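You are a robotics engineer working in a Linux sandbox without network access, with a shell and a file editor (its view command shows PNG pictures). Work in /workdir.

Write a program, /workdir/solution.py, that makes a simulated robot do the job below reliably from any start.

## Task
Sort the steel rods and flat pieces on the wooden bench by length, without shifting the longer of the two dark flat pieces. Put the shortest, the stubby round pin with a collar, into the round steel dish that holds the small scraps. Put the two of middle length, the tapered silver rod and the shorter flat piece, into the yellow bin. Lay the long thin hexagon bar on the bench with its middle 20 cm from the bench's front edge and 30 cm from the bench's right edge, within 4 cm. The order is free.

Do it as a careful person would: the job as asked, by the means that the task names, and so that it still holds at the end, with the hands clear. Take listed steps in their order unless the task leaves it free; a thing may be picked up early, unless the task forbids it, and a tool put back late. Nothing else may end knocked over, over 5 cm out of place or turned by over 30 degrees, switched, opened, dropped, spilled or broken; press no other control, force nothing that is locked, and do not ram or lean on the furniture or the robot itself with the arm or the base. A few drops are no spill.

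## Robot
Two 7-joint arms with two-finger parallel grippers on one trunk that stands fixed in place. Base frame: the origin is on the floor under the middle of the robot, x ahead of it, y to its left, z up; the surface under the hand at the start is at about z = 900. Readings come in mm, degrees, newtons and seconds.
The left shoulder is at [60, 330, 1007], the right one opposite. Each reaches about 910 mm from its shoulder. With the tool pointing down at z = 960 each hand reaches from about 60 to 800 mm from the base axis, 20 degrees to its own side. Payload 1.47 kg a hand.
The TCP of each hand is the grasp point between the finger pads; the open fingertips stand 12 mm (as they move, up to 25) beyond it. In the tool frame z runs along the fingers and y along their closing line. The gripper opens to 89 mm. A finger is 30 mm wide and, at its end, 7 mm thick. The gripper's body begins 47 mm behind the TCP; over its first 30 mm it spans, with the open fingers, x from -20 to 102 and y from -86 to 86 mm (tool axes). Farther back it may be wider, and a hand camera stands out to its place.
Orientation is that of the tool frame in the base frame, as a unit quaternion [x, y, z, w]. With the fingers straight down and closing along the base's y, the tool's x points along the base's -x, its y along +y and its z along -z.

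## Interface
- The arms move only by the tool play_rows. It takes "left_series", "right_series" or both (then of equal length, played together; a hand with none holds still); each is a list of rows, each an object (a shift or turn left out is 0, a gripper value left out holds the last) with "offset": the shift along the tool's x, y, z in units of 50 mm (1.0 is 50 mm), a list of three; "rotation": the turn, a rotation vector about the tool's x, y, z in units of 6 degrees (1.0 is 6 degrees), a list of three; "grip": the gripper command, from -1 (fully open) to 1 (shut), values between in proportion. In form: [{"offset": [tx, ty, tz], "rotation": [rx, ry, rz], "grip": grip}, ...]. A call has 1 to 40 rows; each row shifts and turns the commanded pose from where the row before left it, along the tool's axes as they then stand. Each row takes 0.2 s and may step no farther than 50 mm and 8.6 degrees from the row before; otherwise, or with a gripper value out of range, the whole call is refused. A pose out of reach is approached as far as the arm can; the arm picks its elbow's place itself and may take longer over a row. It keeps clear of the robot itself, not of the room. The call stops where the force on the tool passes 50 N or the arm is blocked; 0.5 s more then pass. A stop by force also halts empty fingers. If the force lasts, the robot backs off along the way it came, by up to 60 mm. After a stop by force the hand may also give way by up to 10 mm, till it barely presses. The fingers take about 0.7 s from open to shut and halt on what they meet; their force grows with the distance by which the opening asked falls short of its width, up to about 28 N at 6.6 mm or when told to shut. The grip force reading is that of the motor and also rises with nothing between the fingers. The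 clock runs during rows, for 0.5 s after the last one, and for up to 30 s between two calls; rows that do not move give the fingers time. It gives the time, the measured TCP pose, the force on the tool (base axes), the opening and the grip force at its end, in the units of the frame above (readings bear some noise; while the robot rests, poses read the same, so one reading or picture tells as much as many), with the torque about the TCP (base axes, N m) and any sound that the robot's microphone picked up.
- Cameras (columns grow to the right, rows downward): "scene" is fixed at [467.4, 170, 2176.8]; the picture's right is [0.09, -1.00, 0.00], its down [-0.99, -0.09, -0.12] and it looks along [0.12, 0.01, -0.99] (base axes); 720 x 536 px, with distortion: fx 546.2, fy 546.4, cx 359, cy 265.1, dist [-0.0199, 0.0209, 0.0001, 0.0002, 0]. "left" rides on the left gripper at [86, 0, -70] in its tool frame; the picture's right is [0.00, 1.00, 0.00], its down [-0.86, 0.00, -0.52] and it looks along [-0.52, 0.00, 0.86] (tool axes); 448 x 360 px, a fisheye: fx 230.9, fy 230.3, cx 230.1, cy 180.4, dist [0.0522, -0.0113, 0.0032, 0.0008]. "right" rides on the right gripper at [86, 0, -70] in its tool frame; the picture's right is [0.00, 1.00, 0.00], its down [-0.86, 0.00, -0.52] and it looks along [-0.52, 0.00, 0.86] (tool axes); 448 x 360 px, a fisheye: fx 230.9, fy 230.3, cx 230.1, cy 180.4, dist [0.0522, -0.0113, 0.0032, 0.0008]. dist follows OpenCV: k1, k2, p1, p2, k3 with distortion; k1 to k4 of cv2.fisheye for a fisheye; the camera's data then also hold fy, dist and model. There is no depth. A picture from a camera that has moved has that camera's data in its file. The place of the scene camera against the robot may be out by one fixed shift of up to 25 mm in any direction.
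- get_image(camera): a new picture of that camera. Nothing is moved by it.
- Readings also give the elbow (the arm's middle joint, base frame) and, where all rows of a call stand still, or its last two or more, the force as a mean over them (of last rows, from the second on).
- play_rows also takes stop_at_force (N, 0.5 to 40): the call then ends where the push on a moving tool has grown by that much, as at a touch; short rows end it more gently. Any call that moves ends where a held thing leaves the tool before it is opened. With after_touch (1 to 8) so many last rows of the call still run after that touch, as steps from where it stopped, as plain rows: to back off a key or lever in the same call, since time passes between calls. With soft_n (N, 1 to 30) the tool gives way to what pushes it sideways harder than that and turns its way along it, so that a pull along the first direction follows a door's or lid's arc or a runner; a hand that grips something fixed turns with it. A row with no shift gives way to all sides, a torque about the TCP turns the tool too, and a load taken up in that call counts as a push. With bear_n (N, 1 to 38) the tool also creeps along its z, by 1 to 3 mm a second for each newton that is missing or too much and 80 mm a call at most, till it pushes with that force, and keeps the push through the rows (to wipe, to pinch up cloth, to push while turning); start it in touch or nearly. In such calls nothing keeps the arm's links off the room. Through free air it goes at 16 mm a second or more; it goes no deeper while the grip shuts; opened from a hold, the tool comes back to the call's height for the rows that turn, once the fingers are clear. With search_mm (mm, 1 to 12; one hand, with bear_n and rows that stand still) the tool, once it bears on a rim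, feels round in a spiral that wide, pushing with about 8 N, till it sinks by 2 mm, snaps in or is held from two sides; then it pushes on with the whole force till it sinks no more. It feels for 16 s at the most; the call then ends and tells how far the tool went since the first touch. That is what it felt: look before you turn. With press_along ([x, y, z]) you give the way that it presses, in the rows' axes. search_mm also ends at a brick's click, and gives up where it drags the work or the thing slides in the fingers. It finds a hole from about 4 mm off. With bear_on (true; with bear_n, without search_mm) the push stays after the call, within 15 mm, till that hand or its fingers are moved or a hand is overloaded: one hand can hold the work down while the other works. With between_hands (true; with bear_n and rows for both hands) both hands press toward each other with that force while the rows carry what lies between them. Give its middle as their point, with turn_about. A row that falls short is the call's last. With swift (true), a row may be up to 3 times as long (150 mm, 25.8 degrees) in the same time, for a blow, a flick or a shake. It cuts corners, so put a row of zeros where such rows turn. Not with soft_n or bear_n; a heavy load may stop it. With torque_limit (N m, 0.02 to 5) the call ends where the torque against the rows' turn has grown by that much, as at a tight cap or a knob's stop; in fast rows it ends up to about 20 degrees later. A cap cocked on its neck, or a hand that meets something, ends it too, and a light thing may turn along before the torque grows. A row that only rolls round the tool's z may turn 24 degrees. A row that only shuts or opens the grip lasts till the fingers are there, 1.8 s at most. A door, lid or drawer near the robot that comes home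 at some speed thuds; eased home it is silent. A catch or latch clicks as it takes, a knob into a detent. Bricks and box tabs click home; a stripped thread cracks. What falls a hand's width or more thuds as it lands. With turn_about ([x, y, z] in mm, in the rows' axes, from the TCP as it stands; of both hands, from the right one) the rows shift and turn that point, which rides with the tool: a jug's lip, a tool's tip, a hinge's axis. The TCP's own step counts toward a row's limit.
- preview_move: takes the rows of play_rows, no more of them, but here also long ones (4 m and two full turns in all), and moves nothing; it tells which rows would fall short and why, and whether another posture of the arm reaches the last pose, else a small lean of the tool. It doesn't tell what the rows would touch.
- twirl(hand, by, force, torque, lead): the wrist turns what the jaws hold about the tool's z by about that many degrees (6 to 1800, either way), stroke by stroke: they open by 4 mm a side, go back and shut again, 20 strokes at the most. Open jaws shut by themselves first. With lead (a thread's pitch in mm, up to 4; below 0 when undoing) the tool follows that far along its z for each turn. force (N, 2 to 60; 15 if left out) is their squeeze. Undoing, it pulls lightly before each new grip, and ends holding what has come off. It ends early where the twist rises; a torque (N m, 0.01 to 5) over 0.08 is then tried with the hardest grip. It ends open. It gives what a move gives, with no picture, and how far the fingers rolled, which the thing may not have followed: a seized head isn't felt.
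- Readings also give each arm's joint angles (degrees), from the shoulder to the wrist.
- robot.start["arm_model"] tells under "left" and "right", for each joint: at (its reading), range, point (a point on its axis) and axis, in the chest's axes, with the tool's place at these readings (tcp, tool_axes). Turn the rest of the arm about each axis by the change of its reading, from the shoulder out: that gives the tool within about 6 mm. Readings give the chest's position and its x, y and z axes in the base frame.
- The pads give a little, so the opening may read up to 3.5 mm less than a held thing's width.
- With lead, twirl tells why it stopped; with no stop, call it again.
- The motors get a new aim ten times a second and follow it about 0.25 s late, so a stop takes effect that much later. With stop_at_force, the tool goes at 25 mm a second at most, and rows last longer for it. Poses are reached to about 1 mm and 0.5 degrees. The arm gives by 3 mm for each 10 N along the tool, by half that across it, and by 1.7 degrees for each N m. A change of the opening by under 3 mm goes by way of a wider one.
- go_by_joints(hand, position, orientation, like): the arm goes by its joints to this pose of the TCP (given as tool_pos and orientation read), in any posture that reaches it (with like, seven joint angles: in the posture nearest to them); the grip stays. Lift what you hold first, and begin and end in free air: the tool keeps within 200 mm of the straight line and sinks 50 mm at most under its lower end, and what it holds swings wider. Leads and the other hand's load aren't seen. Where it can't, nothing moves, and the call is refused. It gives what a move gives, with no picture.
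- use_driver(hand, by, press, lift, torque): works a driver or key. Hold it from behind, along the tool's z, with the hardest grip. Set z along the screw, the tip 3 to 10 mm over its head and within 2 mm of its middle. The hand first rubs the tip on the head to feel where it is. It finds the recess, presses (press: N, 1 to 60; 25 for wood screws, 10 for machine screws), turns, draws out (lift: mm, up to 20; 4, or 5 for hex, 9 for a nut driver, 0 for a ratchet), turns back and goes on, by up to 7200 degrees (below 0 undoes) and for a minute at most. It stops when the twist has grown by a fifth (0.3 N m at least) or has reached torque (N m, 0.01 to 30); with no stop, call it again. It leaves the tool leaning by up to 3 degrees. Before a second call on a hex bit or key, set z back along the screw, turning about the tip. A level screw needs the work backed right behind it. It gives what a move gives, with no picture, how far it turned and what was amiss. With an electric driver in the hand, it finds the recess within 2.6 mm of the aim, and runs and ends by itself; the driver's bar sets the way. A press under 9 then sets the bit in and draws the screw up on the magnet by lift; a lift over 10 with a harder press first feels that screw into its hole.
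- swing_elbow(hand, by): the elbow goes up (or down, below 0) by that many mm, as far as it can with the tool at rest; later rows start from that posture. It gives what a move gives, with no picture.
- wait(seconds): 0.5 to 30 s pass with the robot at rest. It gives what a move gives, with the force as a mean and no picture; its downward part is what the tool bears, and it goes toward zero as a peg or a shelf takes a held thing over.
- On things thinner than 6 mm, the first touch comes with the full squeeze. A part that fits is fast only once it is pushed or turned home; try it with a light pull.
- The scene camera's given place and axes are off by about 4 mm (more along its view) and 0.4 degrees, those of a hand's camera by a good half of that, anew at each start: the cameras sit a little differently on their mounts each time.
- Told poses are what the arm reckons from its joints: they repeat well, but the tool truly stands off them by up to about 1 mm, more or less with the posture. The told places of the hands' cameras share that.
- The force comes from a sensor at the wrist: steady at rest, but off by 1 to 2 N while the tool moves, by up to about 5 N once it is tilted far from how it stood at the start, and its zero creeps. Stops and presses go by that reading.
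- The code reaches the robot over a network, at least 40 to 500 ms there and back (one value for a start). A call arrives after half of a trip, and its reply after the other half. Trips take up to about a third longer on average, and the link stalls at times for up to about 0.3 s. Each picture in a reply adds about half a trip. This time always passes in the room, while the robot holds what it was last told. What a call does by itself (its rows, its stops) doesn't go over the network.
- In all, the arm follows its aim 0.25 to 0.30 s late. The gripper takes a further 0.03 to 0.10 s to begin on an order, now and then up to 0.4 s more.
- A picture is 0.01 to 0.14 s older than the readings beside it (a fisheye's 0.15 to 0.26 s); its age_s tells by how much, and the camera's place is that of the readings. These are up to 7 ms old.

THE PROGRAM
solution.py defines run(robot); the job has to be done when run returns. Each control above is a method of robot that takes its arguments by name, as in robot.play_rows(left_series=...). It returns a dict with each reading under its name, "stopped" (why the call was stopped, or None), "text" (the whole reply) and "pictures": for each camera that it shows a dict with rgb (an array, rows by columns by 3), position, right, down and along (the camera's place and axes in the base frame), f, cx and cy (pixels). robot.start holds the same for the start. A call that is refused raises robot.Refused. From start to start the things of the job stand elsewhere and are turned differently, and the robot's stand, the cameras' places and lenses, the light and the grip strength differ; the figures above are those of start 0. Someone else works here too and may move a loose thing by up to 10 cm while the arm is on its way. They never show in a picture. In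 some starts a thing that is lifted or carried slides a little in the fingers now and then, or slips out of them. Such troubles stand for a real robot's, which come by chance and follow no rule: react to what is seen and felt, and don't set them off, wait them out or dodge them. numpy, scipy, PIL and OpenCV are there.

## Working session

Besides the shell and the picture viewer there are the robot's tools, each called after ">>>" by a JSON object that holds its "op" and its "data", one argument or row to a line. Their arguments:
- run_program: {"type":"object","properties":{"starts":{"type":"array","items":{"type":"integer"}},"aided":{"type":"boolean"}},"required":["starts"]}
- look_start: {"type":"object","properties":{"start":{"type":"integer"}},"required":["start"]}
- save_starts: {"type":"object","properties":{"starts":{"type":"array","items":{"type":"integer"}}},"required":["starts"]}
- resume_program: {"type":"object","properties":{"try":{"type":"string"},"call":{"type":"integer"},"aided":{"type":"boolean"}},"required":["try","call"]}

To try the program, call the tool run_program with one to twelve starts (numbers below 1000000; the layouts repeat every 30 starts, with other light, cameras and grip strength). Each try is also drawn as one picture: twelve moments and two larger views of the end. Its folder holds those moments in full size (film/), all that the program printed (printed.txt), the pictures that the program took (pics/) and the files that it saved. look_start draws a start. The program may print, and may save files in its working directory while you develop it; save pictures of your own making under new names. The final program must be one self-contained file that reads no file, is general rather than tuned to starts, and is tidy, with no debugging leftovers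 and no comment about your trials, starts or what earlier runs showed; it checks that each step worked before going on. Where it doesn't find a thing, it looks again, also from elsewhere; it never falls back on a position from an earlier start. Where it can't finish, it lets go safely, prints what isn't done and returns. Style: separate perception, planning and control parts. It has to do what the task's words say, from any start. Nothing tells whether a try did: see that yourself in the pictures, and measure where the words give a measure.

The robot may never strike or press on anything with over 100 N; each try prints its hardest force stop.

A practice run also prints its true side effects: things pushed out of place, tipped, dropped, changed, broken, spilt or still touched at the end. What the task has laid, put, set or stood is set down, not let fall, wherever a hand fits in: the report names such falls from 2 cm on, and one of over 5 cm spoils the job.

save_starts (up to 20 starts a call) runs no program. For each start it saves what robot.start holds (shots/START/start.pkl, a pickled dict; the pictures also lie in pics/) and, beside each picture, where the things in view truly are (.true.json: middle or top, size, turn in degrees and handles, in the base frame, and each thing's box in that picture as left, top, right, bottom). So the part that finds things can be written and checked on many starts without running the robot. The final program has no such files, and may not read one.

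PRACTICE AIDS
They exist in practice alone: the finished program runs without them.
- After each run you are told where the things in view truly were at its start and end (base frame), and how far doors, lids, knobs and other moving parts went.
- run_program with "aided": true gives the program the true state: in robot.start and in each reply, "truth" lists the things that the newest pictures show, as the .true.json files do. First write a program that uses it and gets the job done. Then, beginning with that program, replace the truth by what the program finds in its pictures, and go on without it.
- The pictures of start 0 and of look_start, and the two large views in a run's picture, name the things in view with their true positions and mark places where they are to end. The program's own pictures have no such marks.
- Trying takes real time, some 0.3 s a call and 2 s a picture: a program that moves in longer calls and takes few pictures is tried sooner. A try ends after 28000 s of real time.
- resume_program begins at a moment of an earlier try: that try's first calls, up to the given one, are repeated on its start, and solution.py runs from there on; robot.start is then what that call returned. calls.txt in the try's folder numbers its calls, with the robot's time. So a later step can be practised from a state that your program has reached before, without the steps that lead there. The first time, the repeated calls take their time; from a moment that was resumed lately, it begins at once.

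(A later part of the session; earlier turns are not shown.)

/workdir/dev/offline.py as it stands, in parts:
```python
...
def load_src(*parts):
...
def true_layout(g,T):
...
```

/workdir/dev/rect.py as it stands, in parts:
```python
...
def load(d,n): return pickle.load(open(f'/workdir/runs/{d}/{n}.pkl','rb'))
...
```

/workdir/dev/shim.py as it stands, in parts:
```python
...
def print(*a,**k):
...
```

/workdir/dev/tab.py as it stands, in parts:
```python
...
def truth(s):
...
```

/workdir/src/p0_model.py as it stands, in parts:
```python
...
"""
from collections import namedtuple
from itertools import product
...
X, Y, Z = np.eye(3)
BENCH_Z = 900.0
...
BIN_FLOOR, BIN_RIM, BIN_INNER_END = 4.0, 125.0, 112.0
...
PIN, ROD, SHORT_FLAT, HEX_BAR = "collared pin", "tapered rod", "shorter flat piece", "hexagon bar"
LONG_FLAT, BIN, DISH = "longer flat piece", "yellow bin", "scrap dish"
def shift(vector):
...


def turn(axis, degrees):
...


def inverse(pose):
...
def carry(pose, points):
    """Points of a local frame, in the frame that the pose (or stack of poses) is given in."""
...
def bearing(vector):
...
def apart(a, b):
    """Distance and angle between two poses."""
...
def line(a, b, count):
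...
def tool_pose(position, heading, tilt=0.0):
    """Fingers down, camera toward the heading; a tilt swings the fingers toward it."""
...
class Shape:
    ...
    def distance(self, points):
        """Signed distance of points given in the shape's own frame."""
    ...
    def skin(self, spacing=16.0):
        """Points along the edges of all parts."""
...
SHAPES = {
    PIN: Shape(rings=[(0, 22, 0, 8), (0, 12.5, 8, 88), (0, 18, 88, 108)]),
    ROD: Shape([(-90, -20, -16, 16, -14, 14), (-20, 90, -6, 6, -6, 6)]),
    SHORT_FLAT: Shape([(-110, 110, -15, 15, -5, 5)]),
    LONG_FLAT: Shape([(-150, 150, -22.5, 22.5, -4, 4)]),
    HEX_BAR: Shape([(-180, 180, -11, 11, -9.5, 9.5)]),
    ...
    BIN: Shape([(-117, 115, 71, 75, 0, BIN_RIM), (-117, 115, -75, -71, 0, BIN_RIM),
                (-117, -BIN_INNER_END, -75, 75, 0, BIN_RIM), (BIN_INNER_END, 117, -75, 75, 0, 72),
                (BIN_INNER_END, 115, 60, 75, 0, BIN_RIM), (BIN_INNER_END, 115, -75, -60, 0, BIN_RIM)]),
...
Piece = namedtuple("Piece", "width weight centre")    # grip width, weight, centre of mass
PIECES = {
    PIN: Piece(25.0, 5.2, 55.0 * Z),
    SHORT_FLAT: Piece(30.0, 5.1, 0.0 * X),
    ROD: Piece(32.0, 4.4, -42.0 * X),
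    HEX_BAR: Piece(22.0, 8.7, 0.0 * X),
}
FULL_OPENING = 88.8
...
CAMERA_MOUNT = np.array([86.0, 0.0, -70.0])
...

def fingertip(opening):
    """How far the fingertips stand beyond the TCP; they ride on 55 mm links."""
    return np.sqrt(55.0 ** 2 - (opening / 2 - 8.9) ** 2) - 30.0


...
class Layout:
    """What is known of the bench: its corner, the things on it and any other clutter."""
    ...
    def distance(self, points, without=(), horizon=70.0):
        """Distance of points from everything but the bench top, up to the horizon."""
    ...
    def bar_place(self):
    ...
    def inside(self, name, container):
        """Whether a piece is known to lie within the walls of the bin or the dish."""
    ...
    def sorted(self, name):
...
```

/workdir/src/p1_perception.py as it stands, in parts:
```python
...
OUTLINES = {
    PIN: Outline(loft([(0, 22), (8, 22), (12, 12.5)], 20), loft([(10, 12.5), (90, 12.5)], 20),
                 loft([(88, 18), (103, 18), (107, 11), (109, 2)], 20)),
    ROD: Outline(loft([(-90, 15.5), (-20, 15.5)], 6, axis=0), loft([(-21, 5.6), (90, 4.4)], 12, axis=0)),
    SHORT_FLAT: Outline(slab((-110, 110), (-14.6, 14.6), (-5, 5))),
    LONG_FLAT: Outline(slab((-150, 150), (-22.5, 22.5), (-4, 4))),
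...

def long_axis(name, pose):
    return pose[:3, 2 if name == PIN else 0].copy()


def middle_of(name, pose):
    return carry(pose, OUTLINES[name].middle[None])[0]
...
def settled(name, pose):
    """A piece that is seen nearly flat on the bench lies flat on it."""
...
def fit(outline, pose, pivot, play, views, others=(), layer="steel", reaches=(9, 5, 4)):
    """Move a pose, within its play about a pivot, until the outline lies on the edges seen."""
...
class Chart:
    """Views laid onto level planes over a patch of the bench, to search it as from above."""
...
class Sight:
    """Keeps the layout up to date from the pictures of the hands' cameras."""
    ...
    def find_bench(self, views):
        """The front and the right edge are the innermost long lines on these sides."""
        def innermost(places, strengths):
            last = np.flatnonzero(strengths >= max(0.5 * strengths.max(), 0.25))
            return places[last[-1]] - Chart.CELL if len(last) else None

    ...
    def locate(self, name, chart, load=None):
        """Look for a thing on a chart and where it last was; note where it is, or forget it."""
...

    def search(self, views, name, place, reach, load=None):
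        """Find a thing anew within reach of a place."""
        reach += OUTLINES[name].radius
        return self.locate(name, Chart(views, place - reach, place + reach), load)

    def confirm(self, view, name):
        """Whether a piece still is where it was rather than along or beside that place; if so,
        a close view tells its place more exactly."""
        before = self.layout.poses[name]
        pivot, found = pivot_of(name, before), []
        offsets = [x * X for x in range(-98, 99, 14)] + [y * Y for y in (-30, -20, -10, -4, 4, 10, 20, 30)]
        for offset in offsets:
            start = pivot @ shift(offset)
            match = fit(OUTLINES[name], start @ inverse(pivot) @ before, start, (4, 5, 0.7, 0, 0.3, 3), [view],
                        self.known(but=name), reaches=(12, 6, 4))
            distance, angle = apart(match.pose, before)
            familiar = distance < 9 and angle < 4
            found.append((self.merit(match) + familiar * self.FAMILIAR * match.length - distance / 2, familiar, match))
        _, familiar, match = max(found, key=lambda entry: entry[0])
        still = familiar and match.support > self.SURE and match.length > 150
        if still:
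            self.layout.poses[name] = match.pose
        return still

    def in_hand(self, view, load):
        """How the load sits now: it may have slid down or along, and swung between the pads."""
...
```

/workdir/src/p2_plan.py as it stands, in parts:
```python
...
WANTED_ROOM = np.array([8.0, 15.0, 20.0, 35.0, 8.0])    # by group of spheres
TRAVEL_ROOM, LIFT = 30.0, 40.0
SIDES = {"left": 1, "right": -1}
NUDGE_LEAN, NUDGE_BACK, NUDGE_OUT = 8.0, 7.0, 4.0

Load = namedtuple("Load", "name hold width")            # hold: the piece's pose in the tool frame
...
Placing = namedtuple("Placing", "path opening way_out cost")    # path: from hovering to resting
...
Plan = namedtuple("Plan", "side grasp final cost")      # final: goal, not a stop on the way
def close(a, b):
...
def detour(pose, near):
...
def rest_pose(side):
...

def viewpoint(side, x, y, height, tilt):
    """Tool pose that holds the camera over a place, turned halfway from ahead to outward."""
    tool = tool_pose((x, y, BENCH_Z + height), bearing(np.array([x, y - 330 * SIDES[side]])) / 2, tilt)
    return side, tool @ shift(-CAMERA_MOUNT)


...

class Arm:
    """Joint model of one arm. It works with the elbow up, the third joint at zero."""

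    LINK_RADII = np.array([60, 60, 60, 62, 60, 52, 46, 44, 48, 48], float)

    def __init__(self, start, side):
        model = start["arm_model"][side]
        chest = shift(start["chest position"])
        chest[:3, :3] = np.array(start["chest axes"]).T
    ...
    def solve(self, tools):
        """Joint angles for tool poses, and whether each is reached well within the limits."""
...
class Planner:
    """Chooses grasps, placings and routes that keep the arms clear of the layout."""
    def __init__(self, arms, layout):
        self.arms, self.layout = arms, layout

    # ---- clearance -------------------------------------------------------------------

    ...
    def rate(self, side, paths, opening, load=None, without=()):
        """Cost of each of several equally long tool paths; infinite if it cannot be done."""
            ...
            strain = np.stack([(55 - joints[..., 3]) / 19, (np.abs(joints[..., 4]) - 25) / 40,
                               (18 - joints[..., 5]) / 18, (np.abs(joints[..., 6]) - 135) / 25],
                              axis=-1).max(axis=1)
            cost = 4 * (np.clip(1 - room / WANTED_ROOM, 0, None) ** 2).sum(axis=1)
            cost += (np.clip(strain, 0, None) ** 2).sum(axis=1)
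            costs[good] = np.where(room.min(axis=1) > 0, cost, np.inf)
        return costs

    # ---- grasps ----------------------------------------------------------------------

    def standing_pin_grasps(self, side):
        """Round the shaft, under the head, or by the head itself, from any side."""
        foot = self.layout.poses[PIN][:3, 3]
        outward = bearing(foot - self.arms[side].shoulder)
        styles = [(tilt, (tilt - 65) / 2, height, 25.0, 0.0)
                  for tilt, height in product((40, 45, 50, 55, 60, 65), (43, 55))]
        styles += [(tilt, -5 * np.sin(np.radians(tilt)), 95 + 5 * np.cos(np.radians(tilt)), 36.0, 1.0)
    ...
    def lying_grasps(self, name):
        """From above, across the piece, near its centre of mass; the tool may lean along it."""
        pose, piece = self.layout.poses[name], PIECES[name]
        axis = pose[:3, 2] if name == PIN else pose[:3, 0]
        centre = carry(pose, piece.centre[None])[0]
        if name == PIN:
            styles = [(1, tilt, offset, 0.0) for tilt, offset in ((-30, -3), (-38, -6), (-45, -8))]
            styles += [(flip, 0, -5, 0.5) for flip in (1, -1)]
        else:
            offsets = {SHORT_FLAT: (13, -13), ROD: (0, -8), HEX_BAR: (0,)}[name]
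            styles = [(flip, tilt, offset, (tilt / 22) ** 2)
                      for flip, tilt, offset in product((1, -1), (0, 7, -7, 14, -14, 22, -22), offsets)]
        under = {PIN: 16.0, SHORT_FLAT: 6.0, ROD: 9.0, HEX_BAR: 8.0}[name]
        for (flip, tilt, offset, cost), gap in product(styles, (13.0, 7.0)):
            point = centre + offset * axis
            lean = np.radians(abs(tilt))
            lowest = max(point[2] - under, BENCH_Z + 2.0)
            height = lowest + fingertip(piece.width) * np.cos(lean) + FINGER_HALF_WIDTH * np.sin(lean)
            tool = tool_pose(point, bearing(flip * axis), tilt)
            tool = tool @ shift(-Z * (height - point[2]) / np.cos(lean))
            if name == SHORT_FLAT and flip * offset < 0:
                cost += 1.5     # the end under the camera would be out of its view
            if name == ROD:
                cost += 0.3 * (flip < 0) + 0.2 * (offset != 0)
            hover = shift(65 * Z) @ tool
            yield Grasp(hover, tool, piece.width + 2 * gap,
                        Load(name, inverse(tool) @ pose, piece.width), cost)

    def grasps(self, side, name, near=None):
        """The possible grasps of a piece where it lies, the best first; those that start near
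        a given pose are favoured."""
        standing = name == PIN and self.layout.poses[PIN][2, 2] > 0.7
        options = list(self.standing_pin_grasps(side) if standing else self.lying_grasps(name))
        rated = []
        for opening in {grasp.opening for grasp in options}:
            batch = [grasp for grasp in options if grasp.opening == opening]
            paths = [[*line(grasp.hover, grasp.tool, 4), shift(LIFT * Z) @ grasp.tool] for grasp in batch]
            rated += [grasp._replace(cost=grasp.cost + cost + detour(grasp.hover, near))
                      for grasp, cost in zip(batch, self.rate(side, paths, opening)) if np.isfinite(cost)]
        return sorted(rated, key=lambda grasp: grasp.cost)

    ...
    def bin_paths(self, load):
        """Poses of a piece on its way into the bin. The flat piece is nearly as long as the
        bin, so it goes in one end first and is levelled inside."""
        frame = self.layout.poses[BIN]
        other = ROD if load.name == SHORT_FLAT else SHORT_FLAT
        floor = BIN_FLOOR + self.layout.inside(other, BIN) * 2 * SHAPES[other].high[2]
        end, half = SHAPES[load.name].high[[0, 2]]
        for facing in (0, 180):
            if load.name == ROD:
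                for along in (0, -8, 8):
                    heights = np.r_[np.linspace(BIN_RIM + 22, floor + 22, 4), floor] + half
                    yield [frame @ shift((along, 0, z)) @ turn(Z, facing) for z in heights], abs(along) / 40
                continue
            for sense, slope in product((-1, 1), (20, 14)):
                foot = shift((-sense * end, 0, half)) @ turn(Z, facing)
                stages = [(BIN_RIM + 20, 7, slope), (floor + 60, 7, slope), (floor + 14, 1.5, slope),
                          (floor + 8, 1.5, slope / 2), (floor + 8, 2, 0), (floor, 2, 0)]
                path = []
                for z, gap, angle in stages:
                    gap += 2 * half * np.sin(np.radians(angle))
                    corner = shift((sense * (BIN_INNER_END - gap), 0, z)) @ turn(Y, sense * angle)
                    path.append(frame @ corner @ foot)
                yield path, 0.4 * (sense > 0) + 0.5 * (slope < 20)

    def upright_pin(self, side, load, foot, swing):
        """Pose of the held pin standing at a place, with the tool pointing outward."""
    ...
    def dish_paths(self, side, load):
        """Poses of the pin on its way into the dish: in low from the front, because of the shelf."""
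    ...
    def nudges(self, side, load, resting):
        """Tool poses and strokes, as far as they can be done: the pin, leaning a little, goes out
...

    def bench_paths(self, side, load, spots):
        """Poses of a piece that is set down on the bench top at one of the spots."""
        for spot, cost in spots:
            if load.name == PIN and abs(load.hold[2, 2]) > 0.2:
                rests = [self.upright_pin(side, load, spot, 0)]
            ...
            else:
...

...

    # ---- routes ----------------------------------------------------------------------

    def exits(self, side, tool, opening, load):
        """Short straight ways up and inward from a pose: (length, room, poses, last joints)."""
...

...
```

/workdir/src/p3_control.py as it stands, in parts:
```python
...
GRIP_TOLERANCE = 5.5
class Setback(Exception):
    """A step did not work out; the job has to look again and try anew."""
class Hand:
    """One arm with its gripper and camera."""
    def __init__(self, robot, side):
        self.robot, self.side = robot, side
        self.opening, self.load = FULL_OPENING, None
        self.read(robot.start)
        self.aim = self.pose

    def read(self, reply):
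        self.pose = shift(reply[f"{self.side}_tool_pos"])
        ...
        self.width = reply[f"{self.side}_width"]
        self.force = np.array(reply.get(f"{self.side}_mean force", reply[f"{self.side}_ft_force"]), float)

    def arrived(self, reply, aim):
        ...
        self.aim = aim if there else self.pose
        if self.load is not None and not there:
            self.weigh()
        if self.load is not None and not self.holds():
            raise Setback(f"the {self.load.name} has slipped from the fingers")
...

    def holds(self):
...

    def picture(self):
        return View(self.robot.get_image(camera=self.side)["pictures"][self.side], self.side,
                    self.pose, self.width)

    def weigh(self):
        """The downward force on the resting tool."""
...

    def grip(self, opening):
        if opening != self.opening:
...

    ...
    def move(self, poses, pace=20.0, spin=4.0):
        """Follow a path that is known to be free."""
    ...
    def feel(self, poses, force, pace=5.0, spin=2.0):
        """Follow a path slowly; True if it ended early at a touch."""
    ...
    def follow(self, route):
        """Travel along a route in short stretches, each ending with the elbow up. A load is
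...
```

```bash
cd /workdir; mkdir -p /tmp/old; cp src/*.py /tmp/old/; python - <<'EOF'
def edit(p):
    global s,path
    path='src/'+p; s=open(path).read()
def save(): open(path,'w').write(s)
def rep(a,b):
    global s
    assert s.count(a)==1,(s.count(a),a); s=s.replace(a,b)
def span(a,b,new):
    global s
    i=s.index(a); j=s.index(b,i); s=s[:i]+new+s[j:]

edit('p0_model.py')
rep("from collections import namedtuple","from collections import Counter, namedtuple")
rep("Piece(25.0, 5.2, 55.0 * Z)","Piece(25.0, 4.6, 55.0 * Z)"); rep("Piece(30.0, 5.1,","Piece(30.0, 5.2,")
rep("Piece(32.0, 4.4,","Piece(32.0, 5.5,"); rep("Piece(22.0, 8.7,","Piece(22.0, 10.3,")
rep("(-117, -BIN_INNER_END, -75, 75, 0, BIN_RIM), (BIN_INNER_END, 117, -75, 75, 0, 72),",
    "(-117, -BIN_INNER_END, -75, 75, 0, BIN_RIM), (BIN_INNER_END, 117, -75, 75, 0, 72),")
rep('''def fingertip(opening):''','''def long_axis(name, pose):
    return pose[:3, 2 if name == PIN else 0].copy()


def fingertip(opening):''')
save()

edit('p1_perception.py')
rep('''def long_axis(name, pose):
    return pose[:3, 2 if name == PIN else 0].copy()


''','')
rep("still = familiar and match.support > self.SURE and match.length > 150","still = familiar and match.support > self.CHANCE and match.length > 200")
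rep("return places[last[-1]] - Chart.CELL if","return places[last[-1]] - 1.5 * Chart.CELL if")
span("    def search(self","    def confirm(",'''    def follow(self, view, name, load):
        """Find the bin or the dish anew, within some way of where it last was."""
        place, reach = self.layout.poses[name][:3, 3], OUTLINES[name].radius + 110
        return self.locate(name, Chart([view], place - reach, place + reach), load)

''')
save()

edit('p2_plan.py')
rep("TRAVEL_ROOM, LIFT = 30.0, 40.0","TRAVEL_ROOM, EDGE_ROOM, LIFT = 30.0, 100.0, 40.0")
span("def viewpoint(side","class Arm:",'''def survey_row(x, height, tilt, variant):
    """Tool poses that hold the cameras over a line along the bench, each turned halfway from
    ahead to outward. The variants stand a little apart."""
    dx, dy = ((0, 0), (-35, 50), (-15, -50))[variant % 3]
    row = []
    for side, y in (("left", 150), ("left", 460), ("right", -150), ("right", -450)):
        eye = np.array([x + dx, y + dy, BENCH_Z + height])
        heading = bearing(eye - 330 * SIDES[side] * Y) / 2
        row.append((side, tool_pose(eye, heading, tilt) @ shift(-CAMERA_MOUNT)))
    return row


''')
rep('''        self.arms, self.layout = arms, layout
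''','''        self.arms, self.layout = arms, layout
        self.failed = []        # tool poses of grasps that did not work
''')
rep('''    # ---- grasps ---''','''    # ---- viewpoints ------------------------------------------------------------------

    def close_views(self, place):
        """Up to three clear tool poses, well apart, from which a camera sees a place closely."""
        options = []
        for side, arm in self.arms.items():
            outward = bearing(place - arm.shoulder)
            tools = [shift((*place[:2], BENCH_Z + height)) @ turn(Z, outward + swing) @ shift(-back * X)
                     @ tool_pose((0, 0, 0), 0, 23 + np.degrees(np.arctan2(back, height))) @ shift(-CAMERA_MOUNT)
                     for swing, back, height in product((0, -30, 30), (0, 80, 160, 240), (270, 330))]
            for tool, cost in zip(tools, self.rate(side, [[tool] for tool in tools], FULL_OPENING)):
                eye = carry(tool, CAMERA_MOUNT[None])[0]
                options.append((cost + np.linalg.norm(eye - place) / 200, side, tool, eye))
        chosen = []
        for cost, side, tool, eye in sorted(options, key=lambda option: option[0]):
            if cost < 3 and all(np.linalg.norm((eye - other)[:2]) > 70 for _, _, other in chosen):
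                chosen.append((side, tool, eye))
        return [(side, tool) for side, tool, _ in chosen[:3]]

    # ---- grasps ---''')
span("        under = {PIN: 16.0","            point = centre","""        under = {PIN: 16.0, SHORT_FLAT: 10.0, ROD: 11.0, HEX_BAR: 9.0}[name]
        for (flip, tilt, offset, cost), (gap, shallow) in product(styles, ((13.0, 0), (7.0, 0), (7.0, 5))):
""")
rep("lowest = max(point[2] - under, BENCH_Z + 2.0)","lowest = max(point[2] - under, BENCH_Z + 1.5) + shallow")
rep("Load(name, inverse(tool) @ pose, piece.width), cost)","Load(name, inverse(tool) @ pose, piece.width), cost + shallow / 2)")
rep('''            rated += [grasp._replace(cost=grasp.cost + cost + detour(grasp.hover, near))
                      for grasp, cost in zip(batch, self.rate(side, paths, opening)) if np.isfinite(cost)]
''','''            for grasp, cost in zip(batch, self.rate(side, paths, opening)):
                if np.isfinite(cost):
                    cost += detour(grasp.hover, near) + 1.5 * sum(close(grasp.tool, tool) for tool in self.failed)
                    rated.append(grasp._replace(cost=grasp.cost + cost))
''')
rep('''                stages = [(BIN_RIM + 20, 7, slope), (floor + 60, 7, slope), (floor + 14, 1.5, slope),
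                          (floor + 8, 1.5, slope / 2), (floor + 8, 2, 0), (floor, 2, 0)]''',
'''                stages = [(BIN_RIM + 20, 15, slope), (BIN_RIM - 25, 14, slope), (floor + 55, 6, slope),
                          (floor + 16, 1.5, slope), (floor + 12, 1.5, slope / 2), (floor + 12, 2, 0), (floor, 2, 0)]''')
span("    def bench_paths(","    # ---- routes ---",'''    def bench_paths(self, side, load, spots, near):
        """Poses of a piece that is set down on the bench top at one of the spots."""
        present = load.hold if near is None else near @ load.hold
        yaws = bearing(long_axis(load.name, present)) + np.arange(0, 360, 15 if len(spots) == 1 else 45)
        for spot, cost in spots:
            if load.name == PIN and abs(load.hold[2, 2]) > 0.2:
                rests = [self.upright_pin(side, load, spot, swing) for swing in (0, -25, 25)]
            elif load.name == PIN:
                rests = [shift(spot + 21 * Z) @ turn(Z, yaw) @ turn(Y, 90) @ shift(-55 * Z)
                         @ turn(Z, -bearing(load.hold[2, :3])) for yaw in yaws]
            else:
                rests = [shift(spot + SHAPES[load.name].high[2] * Z) @ turn(Z, yaw) for yaw in yaws]
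            for rest in rests:
                x, y, _ = (carry(rest, SHAPES[load.name].skin()) - self.layout.corner).T
                if x.min() > 10 and y.min() > 10:
                    yield [shift(z * Z) @ rest for z in (45, 12, 0)], cost + 0.3 * (x.min() < 40)

    def free_spots(self, load, near):
        """Open places of the bench top: right under the load, and where both arms reach."""
        grid = np.array([(x, y, BENCH_Z) for x in np.arange(self.layout.corner[0] + EDGE_ROOM, 720, 40)
                         for y in np.arange(-280, 330, 40)])
        room = self.layout.distance(grid + 10 * Z, without=(load.name,), horizon=150.0)
        reach = np.max([np.linalg.norm((grid - arm.shoulder)[:, :2], axis=1) for arm in self.arms.values()], axis=0)
        costs = (1 - room / 150) * 3 + np.clip(reach - 650, 0, None) / 60
        spots = []
        if near is not None:
            below = np.array([*carry(near @ load.hold, 55 * Z[None] * (load.name == PIN))[0, :2], BENCH_Z])
            costs += np.linalg.norm(grid - below, axis=1) / 200
            spots.append((below, 0.0))
        return spots + [(grid[i], costs[i]) for i in np.argsort(costs)[:24]]

    def ranked(self, side, load, options, near, without=()):
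        """The tool paths that can carry a load along the given paths, with costs, the best first."""
        options = [(np.array(path) @ inverse(load.hold), cost) for path, cost in options]
        costs = self.rate(side, [path for path, _ in options], load.width, load, without) if options else []
        options = [(path, cost + more + detour(path[0], near))
                   for (path, cost), more in zip(options, costs) if np.isfinite(more)]
        return sorted(options, key=lambda option: option[1])

    def on_bench(self, load, path, cost):
        """A placing on the bench top: the fingers open wide and leave the way they fit."""
        if load.name == PIN:
            return Placing(path, 58.0, [path[-1] @ shift(-80 * Z)], cost)
        return Placing(path, load.width + 20, [shift(65 * Z) @ path[-1]], cost)

    def placing(self, side, load, near=None):
        """The best way to put a held piece at its goal."""
        if load.name == HEX_BAR:
            options = self.bench_paths(side, load, [(self.layout.bar_place(), 0.0)], near)
        else:
            options = self.dish_paths(side, load) if load.name == PIN else self.bin_paths(load)
        without = [name for name in PIECES if self.layout.inside(name, BIN)]
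        for path, cost in self.ranked(side, load, options, near, without):
            if load.name == HEX_BAR:
                return self.on_bench(load, path, cost)
            if load.name == PIN:
                return Placing(path, 58.0, path[::-1], cost + 0.4 * (4 - len(self.nudges(side, load, path[-1]))))
            return Placing(path, load.width + 8, [shift((path[0, 2, 3] - path[-1, 2, 3]) * Z) @ path[-1]], cost)
        return None

    def stopover(self, side, load, near):
        """The best way to set a held piece down at a free spot, if possible at one from where
        it can then be taken to its goal."""
        options = self.ranked(side, load, self.bench_paths(side, load, self.free_spots(load, near), near), near)
        tried = []
        for path, cost in options:
            if len(tried) < 10 and not any(np.less(apart(path[-1], other), (60, 30)).all() for other in tried):
                tried.append(path[-1])
                self.layout.poses[load.name] = path[-1] @ load.hold
                onward = self.direct_plan(load.name, self.all_grasps(load.name, SIDES))
                del self.layout.poses[load.name]
                if onward is not None and onward.cost < 8:
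                    return self.on_bench(load, path, cost)
        return self.on_bench(load, *options[0]) if options else None

    # ---- plans -----------------------------------------------------------------------

    def all_grasps(self, name, sides, near=None):
        return {side: self.grasps(side, name, near) for side in sides}

    def direct_plan(self, name, grasps):
        """The best hand and grasp to take a piece to its goal."""
        best = None
        for side in grasps if GOALS[name] in (None, *self.layout.poses) else ():
            placings = {}
            for grasp in grasps[side]:
                if best is not None and grasp.cost >= best.cost:
                    break
                key = grasp.load.hold.round(2).tobytes()
                if key not in placings:
                    placings[key] = self.placing(side, grasp.load)
                if placings[key] and (best is None or grasp.cost + placings[key].cost < best.cost):
                    best = Plan(side, grasp, True, grasp.cost + placings[key].cost)
        return best

    def plan(self, name, sides=tuple(SIDES), near=None):
        """The best hand and grasp to take a piece to its goal, or else to a stopover."""
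        grasps = self.all_grasps(name, sides, near)
        firsts = [Plan(side, found[0], False, found[0].cost) for side, found in grasps.items() if found]
        return self.direct_plan(name, grasps) or min(firsts, key=lambda plan: plan.cost, default=None)

''')
rep('''    def exits(self, side''','''    def off_the_edge(self, side, tool, load):
        """The way of a load from near the front edge to farther over the bench, as far as it is clear."""
        wanted = self.layout.corner[0] + EDGE_ROOM - (tool @ load.hold)[0, 3]
        for step in np.arange(wanted, 10, -15):
            path = line(tool, shift(step * X) @ tool, 5)
            if self.rate(side, [path], load.width, load)[0] < 0.5:
                return path[-1:]
        return []

    def exits(self, side''')
rep('SIDES = {"left": 1, "right": -1}\n','SIDES = {"left": 1, "right": -1}\nGOALS = {PIN: DISH, SHORT_FLAT: BIN, ROD: BIN, HEX_BAR: None}\n')
save()

edit('p3_control.py')
rep('''        self.opening, self.load = FULL_OPENING, None
        self.read(robot.start)
        self.aim = self.pose
''','''        self.opening, self.load = FULL_OPENING, None
        self.read(robot.start)
        self.aim = self.pose
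        self.tare()
''')
rep('''        self.force = np.array(reply.get(f"{self.side}_mean force", reply[f"{self.side}_ft_force"]), float)
''','''        self.wrench = np.r_[reply[f"{self.side}_ft_force"], reply[f"{self.side}_torque"]]

    def tare(self):
        self.zero = self.wrench

    def weight(self):
        return self.zero[2] - self.wrench[2]

    def lever(self):
        """Where the felt weight acts, as a level offset from the TCP."""
        torque = self.wrench[3:] - self.zero[3:]
        return 1000 * np.array([torque[1], -torque[0]]) / max(self.weight(), 1.0)
''')
rep('''        if self.load is not None and not there:
            self.weigh()
''','''        if self.load is not None and (not there or self.weight() < PIECES[self.load.name].weight / 2):
            self.read(self.robot.wait(seconds=0.5))
''')
span("    def picture(self):","    def grip(self",'''    def picture(self):
        return self.robot.get_image(camera=self.side)["pictures"][self.side]

''')
save()
EOF
cat > src/p4_job.py <<'EOF'
# ======================================================================================
# The job
# ======================================================================================

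MOST_ROUNDS, MOST_TRIES, MOST_REGRASPS = 40, 8, 2
TOUCH, BUMP = 2.5, 4.0      # newtons: setting a piece down, meeting something unforeseen


class Job:
    """Looks the bench over, then moves piece after piece and checks each step."""

    def __init__(self, robot):
        self.robot = robot
        self.layout = Layout()
        self.sight = Sight(self.layout)
        self.planner = Planner({side: Arm(robot.start, side) for side in SIDES}, self.layout)
        self.hands = {side: Hand(robot, side) for side in SIDES}
        self.places = {}        # where each piece was last seen or held
        self.doubted = {}       # where a close view failed to show a piece
        self.fallen = set()     # pieces that slipped and have not been set down since
        self.tries, self.regrasps = Counter(), Counter()

    # ---- getting about and looking ---------------------------------------------------

    def route(self, hand, goal):
        return self.planner.route(hand.side, hand.aim, hand.joints[6], goal, hand.width, hand.load)

    def travel(self, hand, goal):
        route = self.route(hand, goal)
        if route is None:
            raise Setback(f"the {hand.side} hand has no clear way")
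        hand.follow(route)

    def park(self, hand):
        if not close(hand.aim, rest_pose(hand.side)):
            self.travel(hand, rest_pose(hand.side))

    def take_turn(self, side):
        """Clear the way for one hand."""
        for hand in self.hands.values():
            if hand.side != side:
                self.park(hand)
        return self.hands[side]

    def unfold(self):
        for side in sorted(SIDES, key=lambda side: -SIDES[side] * self.hands[side].pose[1, 3]):
            pose = rest_pose(side)
            self.hands[side].swing(pose, self.planner.arms[side].solve(pose[None])[0][0])

    def view(self, hand):
        return self.sight.view(hand.picture(), hand.side, hand.pose, hand.width)

    def views(self, viewpoints):
        """Pictures from those viewpoints that can be reached; the hand that is out goes first."""
        parked = {side: close(hand.aim, rest_pose(side)) for side, hand in self.hands.items()}
        views = []
        for side, pose in sorted(viewpoints, key=lambda viewpoint: (parked[viewpoint[0]], viewpoint[0])):
            hand = self.take_turn(side)
            route = self.route(hand, pose)
            if route is not None:
                hand.follow(route)
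                hand.grip(FULL_OPENING)
                views.append(self.view(hand))
        return views

    def survey(self, variant, focus):
        """Look over the whole bench, each variant from other places, and closely where the piece
        in focus and any missing ones last were."""
        views, viewpoints = [], []
        if self.layout.corner is None:
            views = self.views(survey_row(400, 400, 25, variant))
            if not self.sight.find_bench(views):
                raise Setback("the edges of the bench were not seen")
        front = self.layout.corner[0]
        if not views or front > 270:
            viewpoints += survey_row(front + 200, 380, 25, variant)
        viewpoints += survey_row(front + 395, 320, 40, variant)
        for name, place in self.places.items():
            if name == focus or name not in self.layout.poses:
                viewpoints += self.planner.close_views(place)
        self.sight.survey(views + self.views(viewpoints))
        self.places.update({name: middle_of(name, pose) for name, pose in self.layout.poses.items()})

    def still_there(self, hand, name):
        """Whether a piece is seen where it should be. A survey that has found it unmoved since
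        overrules a close view that fails again."""
        if self.sight.confirm(self.view(hand), name):
            return True
        earlier, self.doubted[name] = self.doubted.get(name), middle_of(name, self.layout.poses[name])
        return earlier is not None and np.linalg.norm(earlier - self.doubted[name]) < 9

    # ---- picking up ------------------------------------------------------------------

    def hover(self, hand, plan):
        """Hover over a piece until a fresh look agrees with the plan."""
        name = plan.grasp.load.name
        for _ in range(4):
            self.travel(hand, plan.grasp.hover)
            hand.grip(plan.grasp.opening)
            if not self.still_there(hand, name):
                raise Setback(f"the {name} is not where it was")
            plan = self.planner.plan(name, [hand.side], near=hand.aim)
            if plan is None:
                break
            if close(plan.grasp.hover, hand.aim):
                return plan
        raise Setback(f"no grasp of the {name} was found")

    def grasp(self, hand, grasp):
        """Reach round a piece and shut the fingers on it."""
        name = grasp.load.name
        hand.grip(grasp.opening)
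        hand.tare()
        if not hand.feel([grasp.hover, grasp.tool], BUMP) and self.still_there(hand, name):
            hand.grip(0.0)
            if abs(hand.width - grasp.load.width) < GRIP_TOLERANCE:
                hand.load = grasp.load
                del self.layout.poses[name]
                return
            hand.grip(grasp.opening)
        self.planner.failed.append(grasp.tool)
        hand.move([grasp.hover], pace=12.0)
        raise Setback(f"the {name} was not met as planned")

    def lift(self, hand):
        """Raise the load a little and make sure that it hangs freely, balanced and deep enough."""
        planned, gripped = hand.load, hand.width
        name, piece = planned.name, PIECES[planned.name]
        hand.move([shift(LIFT * Z) @ hand.aim], pace=8.0)
        hand.load = self.sight.in_hand(self.view(hand), planned)
        centre = carry(hand.pose @ hand.load.hold, piece.centre[None])[0] - hand.pose[:3, 3]
        balanced = 0.65 < hand.weight() / piece.weight < 1.5 and np.linalg.norm(hand.lever() - centre[:2]) < 25
        slide, swing = apart(hand.load.hold, planned.hold)
        firm = gripped - hand.width < 1.5 and (swing < 6 if name == PIN else slide < 8)
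        if not (balanced and firm) and self.regrasps[name] < MOST_REGRASPS:
            self.regrasps[name] += 1
            raise Setback(f"the {name} does not sit well in the fingers")
        hand.move(self.planner.off_the_edge(hand.side, hand.aim, hand.load))

    # ---- setting down ----------------------------------------------------------------

    def bring(self, hand, final):
        """Carry the load until a fresh look agrees with the placing that was planned."""
        name, choose = hand.load.name, self.planner.placing if final else self.planner.stopover
        placing = choose(hand.side, hand.load, hand.aim)
        for _ in range(4):
            if placing is None:
                break
            self.travel(hand, placing.path[0])
            view = self.view(hand)
            hand.load = self.sight.in_hand(view, hand.load)
            if final and GOALS[name] is not None and not self.sight.follow(view, GOALS[name], hand.load):
                raise Setback(f"the {GOALS[name]} is not where it was")
            placing = choose(hand.side, hand.load, hand.aim)
            if placing is not None and close(placing.path[0], hand.aim):
                return placing
        raise Setback(f"there is no way to set the {name} down as planned")

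    def touch_down(self, hand, rest):
        """Lower the load until it is borne; how far above its planned rest that happened."""
        if not hand.feel([shift(-22 * Z) @ rest], TOUCH, pace=1.5):
            raise Setback(f"the {hand.load.name} found nothing to rest on")
        return hand.pose[2, 3] - rest[2, 3]

    def seat_pin(self, hand, rest):
        """Stand the pin on the floor of the dish. While it meets scraps instead, which it might
        topple from, ease them aside."""
        above = shift(16 * Z)
        for _ in range(2):
            if self.touch_down(hand, rest) < 4:
                return
            for start, stroke in self.planner.nudges(hand.side, hand.load, rest):
                hand.move([above @ rest, above @ start], pace=8.0, spin=3.0)
                self.touch_down(hand, start)
                raised = shift(1.0 * Z) @ hand.aim
                hand.move([raised], pace=2.0)
                hand.feel([shift(stroke) @ raised], BUMP, pace=2.0)
                hand.move([above @ raised], pace=8.0)
            hand.move([above @ rest], pace=8.0, spin=3.0)
        self.touch_down(hand, rest)

    def release(self, hand, opening):
        """Open the fingers, at first only a little, and note where the piece is left."""
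        (name, hold, _), hand.load = hand.load, None
        self.layout.poses[name] = settled(name, hand.pose @ hold)
        self.places[name] = middle_of(name, self.layout.poses[name])
        self.fallen.discard(name)
        hand.grip(hand.width + 4)
        hand.grip(opening)

    def set_down(self, hand, placing, final, last_try=False):
        """Lower the load along a placing and let go; False, drawn back, if something is in its way.
        Low in the bin, it may come to rest on what lies there."""
        name, (*way_in, rest) = hand.load.name, placing.path
        hand.move(way_in[:1])
        if hand.feel(way_in[1:], BUMP):
            low = final and GOALS[name] == BIN and (hand.pose @ hand.load.hold)[2, 3] < BENCH_Z + 55
            if not (low and (name == ROD or last_try)):
                nearest = int(np.argmin([apart(pose, hand.pose)[0] for pose in way_in]))
                hand.move([shift(8 * Z) @ hand.aim, *way_in[:max(nearest, 1)][::-1]], pace=10.0)
                return False
        elif final and name == PIN:
            self.seat_pin(hand, rest)
        else:
            self.touch_down(hand, rest)
        self.release(hand, placing.opening)
        hand.move(placing.way_out, pace=12.0)
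        if not self.still_there(hand, name):
            raise Setback(f"the {name} is not seen as it was set down")
        return True

    def move_piece(self, plan):
        hand = self.take_turn(plan.side)
        plan = self.hover(hand, plan)
        self.grasp(hand, plan.grasp)
        self.lift(hand)
        for last_try in (False, False, True):
            if self.set_down(hand, self.bring(hand, plan.final), plan.final, last_try):
                return
        raise Setback(f"something is in the way of the {hand.load.name}")

    def let_go(self, hand):
        """Empty a hand: set its load down at a free spot, or else right where it is."""
        if hand.holds():
            try:
                self.set_down(hand, self.bring(hand, False), False)
            except Setback as setback:
                print(f"Note: {setback}.")
        if hand.holds():
            hand.feel([shift((BENCH_Z - hand.pose[2, 3]) * Z) @ hand.aim], TOUCH, pace=3.0)
            self.release(hand, hand.width + 14)
        if hand.load is not None:
            (name, hold, width), hand.load = hand.load, None
            self.places[name] = middle_of(name, hand.pose @ hold)
            self.fallen.add(name)
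            hand.grip(width)

    # ---- the whole -------------------------------------------------------------------

    def left_to_do(self):
        return [name for name in GOALS if not self.layout.sorted(name)]

    def next_plan(self):
        """The first piece that is easily taken to its goal, or else the least awkward move. The
        flat piece goes into the bin before the rod if it can. What fell is set down anew."""
        plans = []
        for name in GOALS:
            wanted = name in self.fallen or not self.layout.sorted(name)
            known = name in self.layout.poses and GOALS[name] in (None, *self.layout.poses)
            plan = self.planner.plan(name) if wanted and known and self.tries[name] < MOST_TRIES else None
            if plan is not None:
                early = name == ROD and not self.layout.sorted(SHORT_FLAT)
                plans.append((plan.cost + 20 * early + 40 * (not plan.final), plan))
                if plans[-1][0] < 6:
                    break
        return min(plans, key=lambda entry: entry[0])[1] if plans else None

    def work(self):
        """Move pieces while the layout is known; survey at first, after a setback and at the end."""
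        informed, focus, surveys = False, None, 0
        for variant in range(MOST_ROUNDS):
            try:
                plan = self.next_plan() if informed else None
                if plan is not None:
                    focus, surveys = plan.grasp.load.name, 0
                    self.tries[focus] += 1
                    self.move_piece(plan)
                    focus = None
                elif surveys < (4 if self.left_to_do() or not informed else 1):
                    surveys += 1
                    for hand in self.hands.values():
                        self.let_go(hand)
                    self.survey(variant, focus)
                    informed = True
                else:
                    return
            except Setback as setback:
                print(f"Looking again: {setback}.")
                informed = False

    def finish(self):
        for hand in self.hands.values():
            try:
                self.let_go(hand)
                self.park(hand)
            except (Setback, self.robot.Refused) as trouble:
                print(f"The {hand.side} hand stays where it is: {trouble}.")
        for name in GOALS:
            if not self.layout.sorted(name):
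                print(f"Not done: the {name} was not seen at its goal.")
            elif name in self.fallen:
                print(f"Not done properly: the {name} fell to its goal and could not be taken up again.")
            else:
                print(f"Done: the {name} is at its goal.")


def run(robot):
    job = Job(robot)
    try:
        job.unfold()
        job.work()
    except (Setback, robot.Refused) as trouble:
        print(f"Giving up: {trouble}.")
    job.finish()
EOF
cat > dev/plantest.py <<'EOF'
import sys; sys.path.insert(0,'/workdir/dev')
from offline import *; import numpy as np
np.set_printoptions(suppress=True,precision=0,linewidth=170)
g=load_src('p0_model','p2_plan'); globals().update(g)
for s in map(int,sys.argv[1:]) if len(sys.argv)>1 else range(30):
    d=start(s); arms={h:Arm(d,h) for h in ('left','right')}; L=true_layout(g,truth(s)); P=Planner(arms,L); out=[]; t=time.time()
    nv=[len(P.close_views(L.poses[n][:3,3])) for n in (DISH,BIN,PIN,ROD)]
    for n in (PIN,SHORT_FLAT,ROD,HEX_BAR):
      for k in range(2):
        p=P.plan(n)
        if p is None: out.append(f'{n[:3]} NONE'); break
        del L.poses[n]; T=p.grasp.tool; up=shift(40*Z)@T
        pl=(P.placing if p.final else P.stopover)(p.side,p.grasp.load,up)
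        if pl is None: out.append(f'{n[:3]} NOPLACE'); break
        e=P.off_the_edge(p.side,up,p.grasp.load); up=e[-1] if len(e) else up
        r=P.route(p.side,up,arms[p.side].solve(up[None])[0][0,6],pl.path[0],p.grasp.load.width,p.grasp.load)
        out.append(f"{n[:3]} {p.side[0]}{'' if p.final else ' RELAY'} g{p.grasp.cost:.1f} p{pl.cost:.1f} t{np.degrees(np.arccos(-T[2,2])):.0f} {p.grasp.load.width:.0f}/{p.grasp.opening:.0f} "+('NOROUTE' if r is None else f'h{r.across[:,2,3].max()-900:.0f}'))
        L.poses[n]=pl.path[-1]@p.grasp.load.hold
        if p.final: break
    print(s,nv,' | '.join(out),f'{time.time()-t:.0f}s',flush=True)
EOF
sleep 100; pgrep -f evalp; grep -E "BAD|time" /tmp/ev_s.txt | cut -c1-150; for n in yellow longer scrap hexagon shorter tapered collared; do echo $n $(grep "survey $n" /tmp/ev_s.txt | grep -v MISS| sed 's/.*sup //' | cut -d' ' -f1 | sort | head -8 | xargs); done
```

```text
4285
4286
time 13.43370795249939
006_start0 28 survey shorter f sup 0.69 len 406 merit 118 rival 84 err [-3.1 -6.  -0.7] 1.9 BAD
time 12.908454179763794
time 12.259920835494995
007_start4 33 survey shorter f sup 0.78 len 705 merit 267 rival 260 err [ 9.5 -1.5  0.9] 2.1 BAD
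time 13.57224154472351
time 12.824872016906738
008_start10 4 survey collared  sup 0.55 len 408 merit 63 rival 38 err [-378.4  466.2  -26.6] 98.2 BAD
008_start10 9 survey shorter f sup 0.77 len 767 merit 285 rival 261 err [  5.3   1.  -34.5] 20.9 BAD
008_start10 9 survey collared  sup 0.49 len 358 merit 33 rival 0 err [-424.4  606.8   13. ] 90.0 BAD
008_start10 25 survey shorter f sup 0.50 len 753 merit 78 rival 76 err [  3.2   2.7 -28.1] 18.3 BAD
008_start10 25 survey collared  sup 0.57 len 455 merit 77 rival 34 err [-380.   467.5  -27. ] 97.2 BAD
008_start10 39 survey shorter f sup 0.51 len 1050 merit 114 rival 87 err [ 13.9  -4.7 -30.4] 20.6 BAD
008_start10 39 survey collared  sup 0.56 len 364 merit 58 rival 56 err [-418.7  479.3   13. ] 90.0 BAD
008_start10 50 survey shorter f sup 0.67 len 775 merit 212 rival 200 err [  5.5   1.5 -34.2] 19.2 BAD
008_start10 50 survey collared  sup 0.49 len 349 merit 30 rival 0 err [-423.4  608.9   13. ] 90.0 BAD
time 14.545856952667236
time 11.621265888214111
008_start14 33 survey shorter f sup 0.76 len 738 merit 310 rival 0 err [ 6.  -3.9 -0.9] 0.9 BAD
time 11.051622152328491
008_start9 9 survey collared  MISSING BAD
008_start9 36 survey collared  sup 0.60 len 446 merit 90 rival 0 err [-50.1 914.6  -1.6] 33.5 BAD
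008_start9 42 survey collared  MISSING BAD
008_start9 48 survey shorter f sup 0.78 len 596 merit 258 rival 0 err [ 4.8  4.7 -0.8] 1.5 BAD
008_start9 48 survey collared  sup 0.49 len 707 merit 64 rival 0 err [-0.6 -3.9 -5.4] 89.8 BAD
time 13.273128271102905
007_start1 6 survey collared  sup 0.49 len 859 merit 81 rival 0 err [ 0.8 -2.9  4.4] 90.7 BAD
007_start1 12 survey collared  sup 0.56 len 838 merit 138 rival 88 err [ 1.2  2.7 -6.3] 84.8 BAD
007_start1 25 survey collared  sup 0.54 len 833 merit 116 rival 86 err [ 0.7  3.  -5.6] 85.8 BAD
007_start1 31 survey collared  MISSING BAD
007_start1 37 survey collared  sup 0.54 len 842 merit 118 rival 67 err [ 0.6  2.3 -6.3] 86.3 BAD
007_start1 43 survey collared  sup 0.53 len 826 merit 109 rival 82 err [ 0.9  3.  -4.7] 86.2 BAD
007_start1 49 survey collared  sup 0.49 len 855 merit 73 rival 0 err [ 2.8 -5.6  0.3] 86.4 BAD
time 15.207700252532959
time 11.195645093917847
007_start5 6 survey collared  sup 0.54 len 1135 merit 161 rival 19 err [ 2.5  1.  -3.1] 76.1 BAD
007_start5 12 survey collared  sup 0.51 len 836 merit 90 rival 56 err [ 4.   1.  -1.8] 76.1 BAD
007_start5 18 survey collared  sup 0.52 len 835 merit 98 rival 84 err [ 4.1  0.  -2.8] 75.8 BAD
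007_start5 24 survey collared  sup 0.54 len 1124 merit 162 rival 138 err [ 4.3  0.4 -4.2] 74.0 BAD
007_start5 30 survey collared  sup 0.49 len 854 merit 77 rival 77 err [-6.3  8.6  1.6] 106.3 BAD
007_start5 36 survey collared  sup 0.52 len 836 merit 101 rival 82 err [ 3.2  0.3 -3.1] 75.8 BAD
007_start5 42 survey collared  sup 0.54 len 1136 merit 156 rival 95 err [ 3.7  0.7 -4. ] 73.4 BAD
time 12.592623949050903
008_start1 30 survey shorter f sup 0.80 len 501 merit 201 rival 200 err [ 7.9 -5.7  1. ] 0.7 BAD
time 13.594592809677124
time 13.905972242355347
008_start13 30 survey shorter f sup 0.87 len 363 merit 169 rival 166 err [ 2.3 14.4 -5.1] 2.1 BAD
008_start8 1 survey yellow bi sup 0.35 len 3019 merit 812 rival 809 err [ 0.9 19.2  0. ] 180.0 BAD
time 11.241907596588135
yellow 0.33 0.34 0.35 0.36 0.37 0.37 0.37 0.37
longer 0.63 0.63 0.63 0.63 0.64 0.65 0.66 0.68
scrap 0.55 0.56 0.57 0.58 0.58 0.58 0.58 0.59
hexagon 0.52 0.55 0.57 0.57 0.58 0.59 0.59 0.59
shorter 0.50 0.51 0.56 0.56 0.67 0.69 0.72 0.73
tapered 0.61 0.63 0.63 0.63 0.64 0.65 0.65 0.65
collared 0.49 0.49 0.49 0.49 0.49 0.49 0.49 0.51
```

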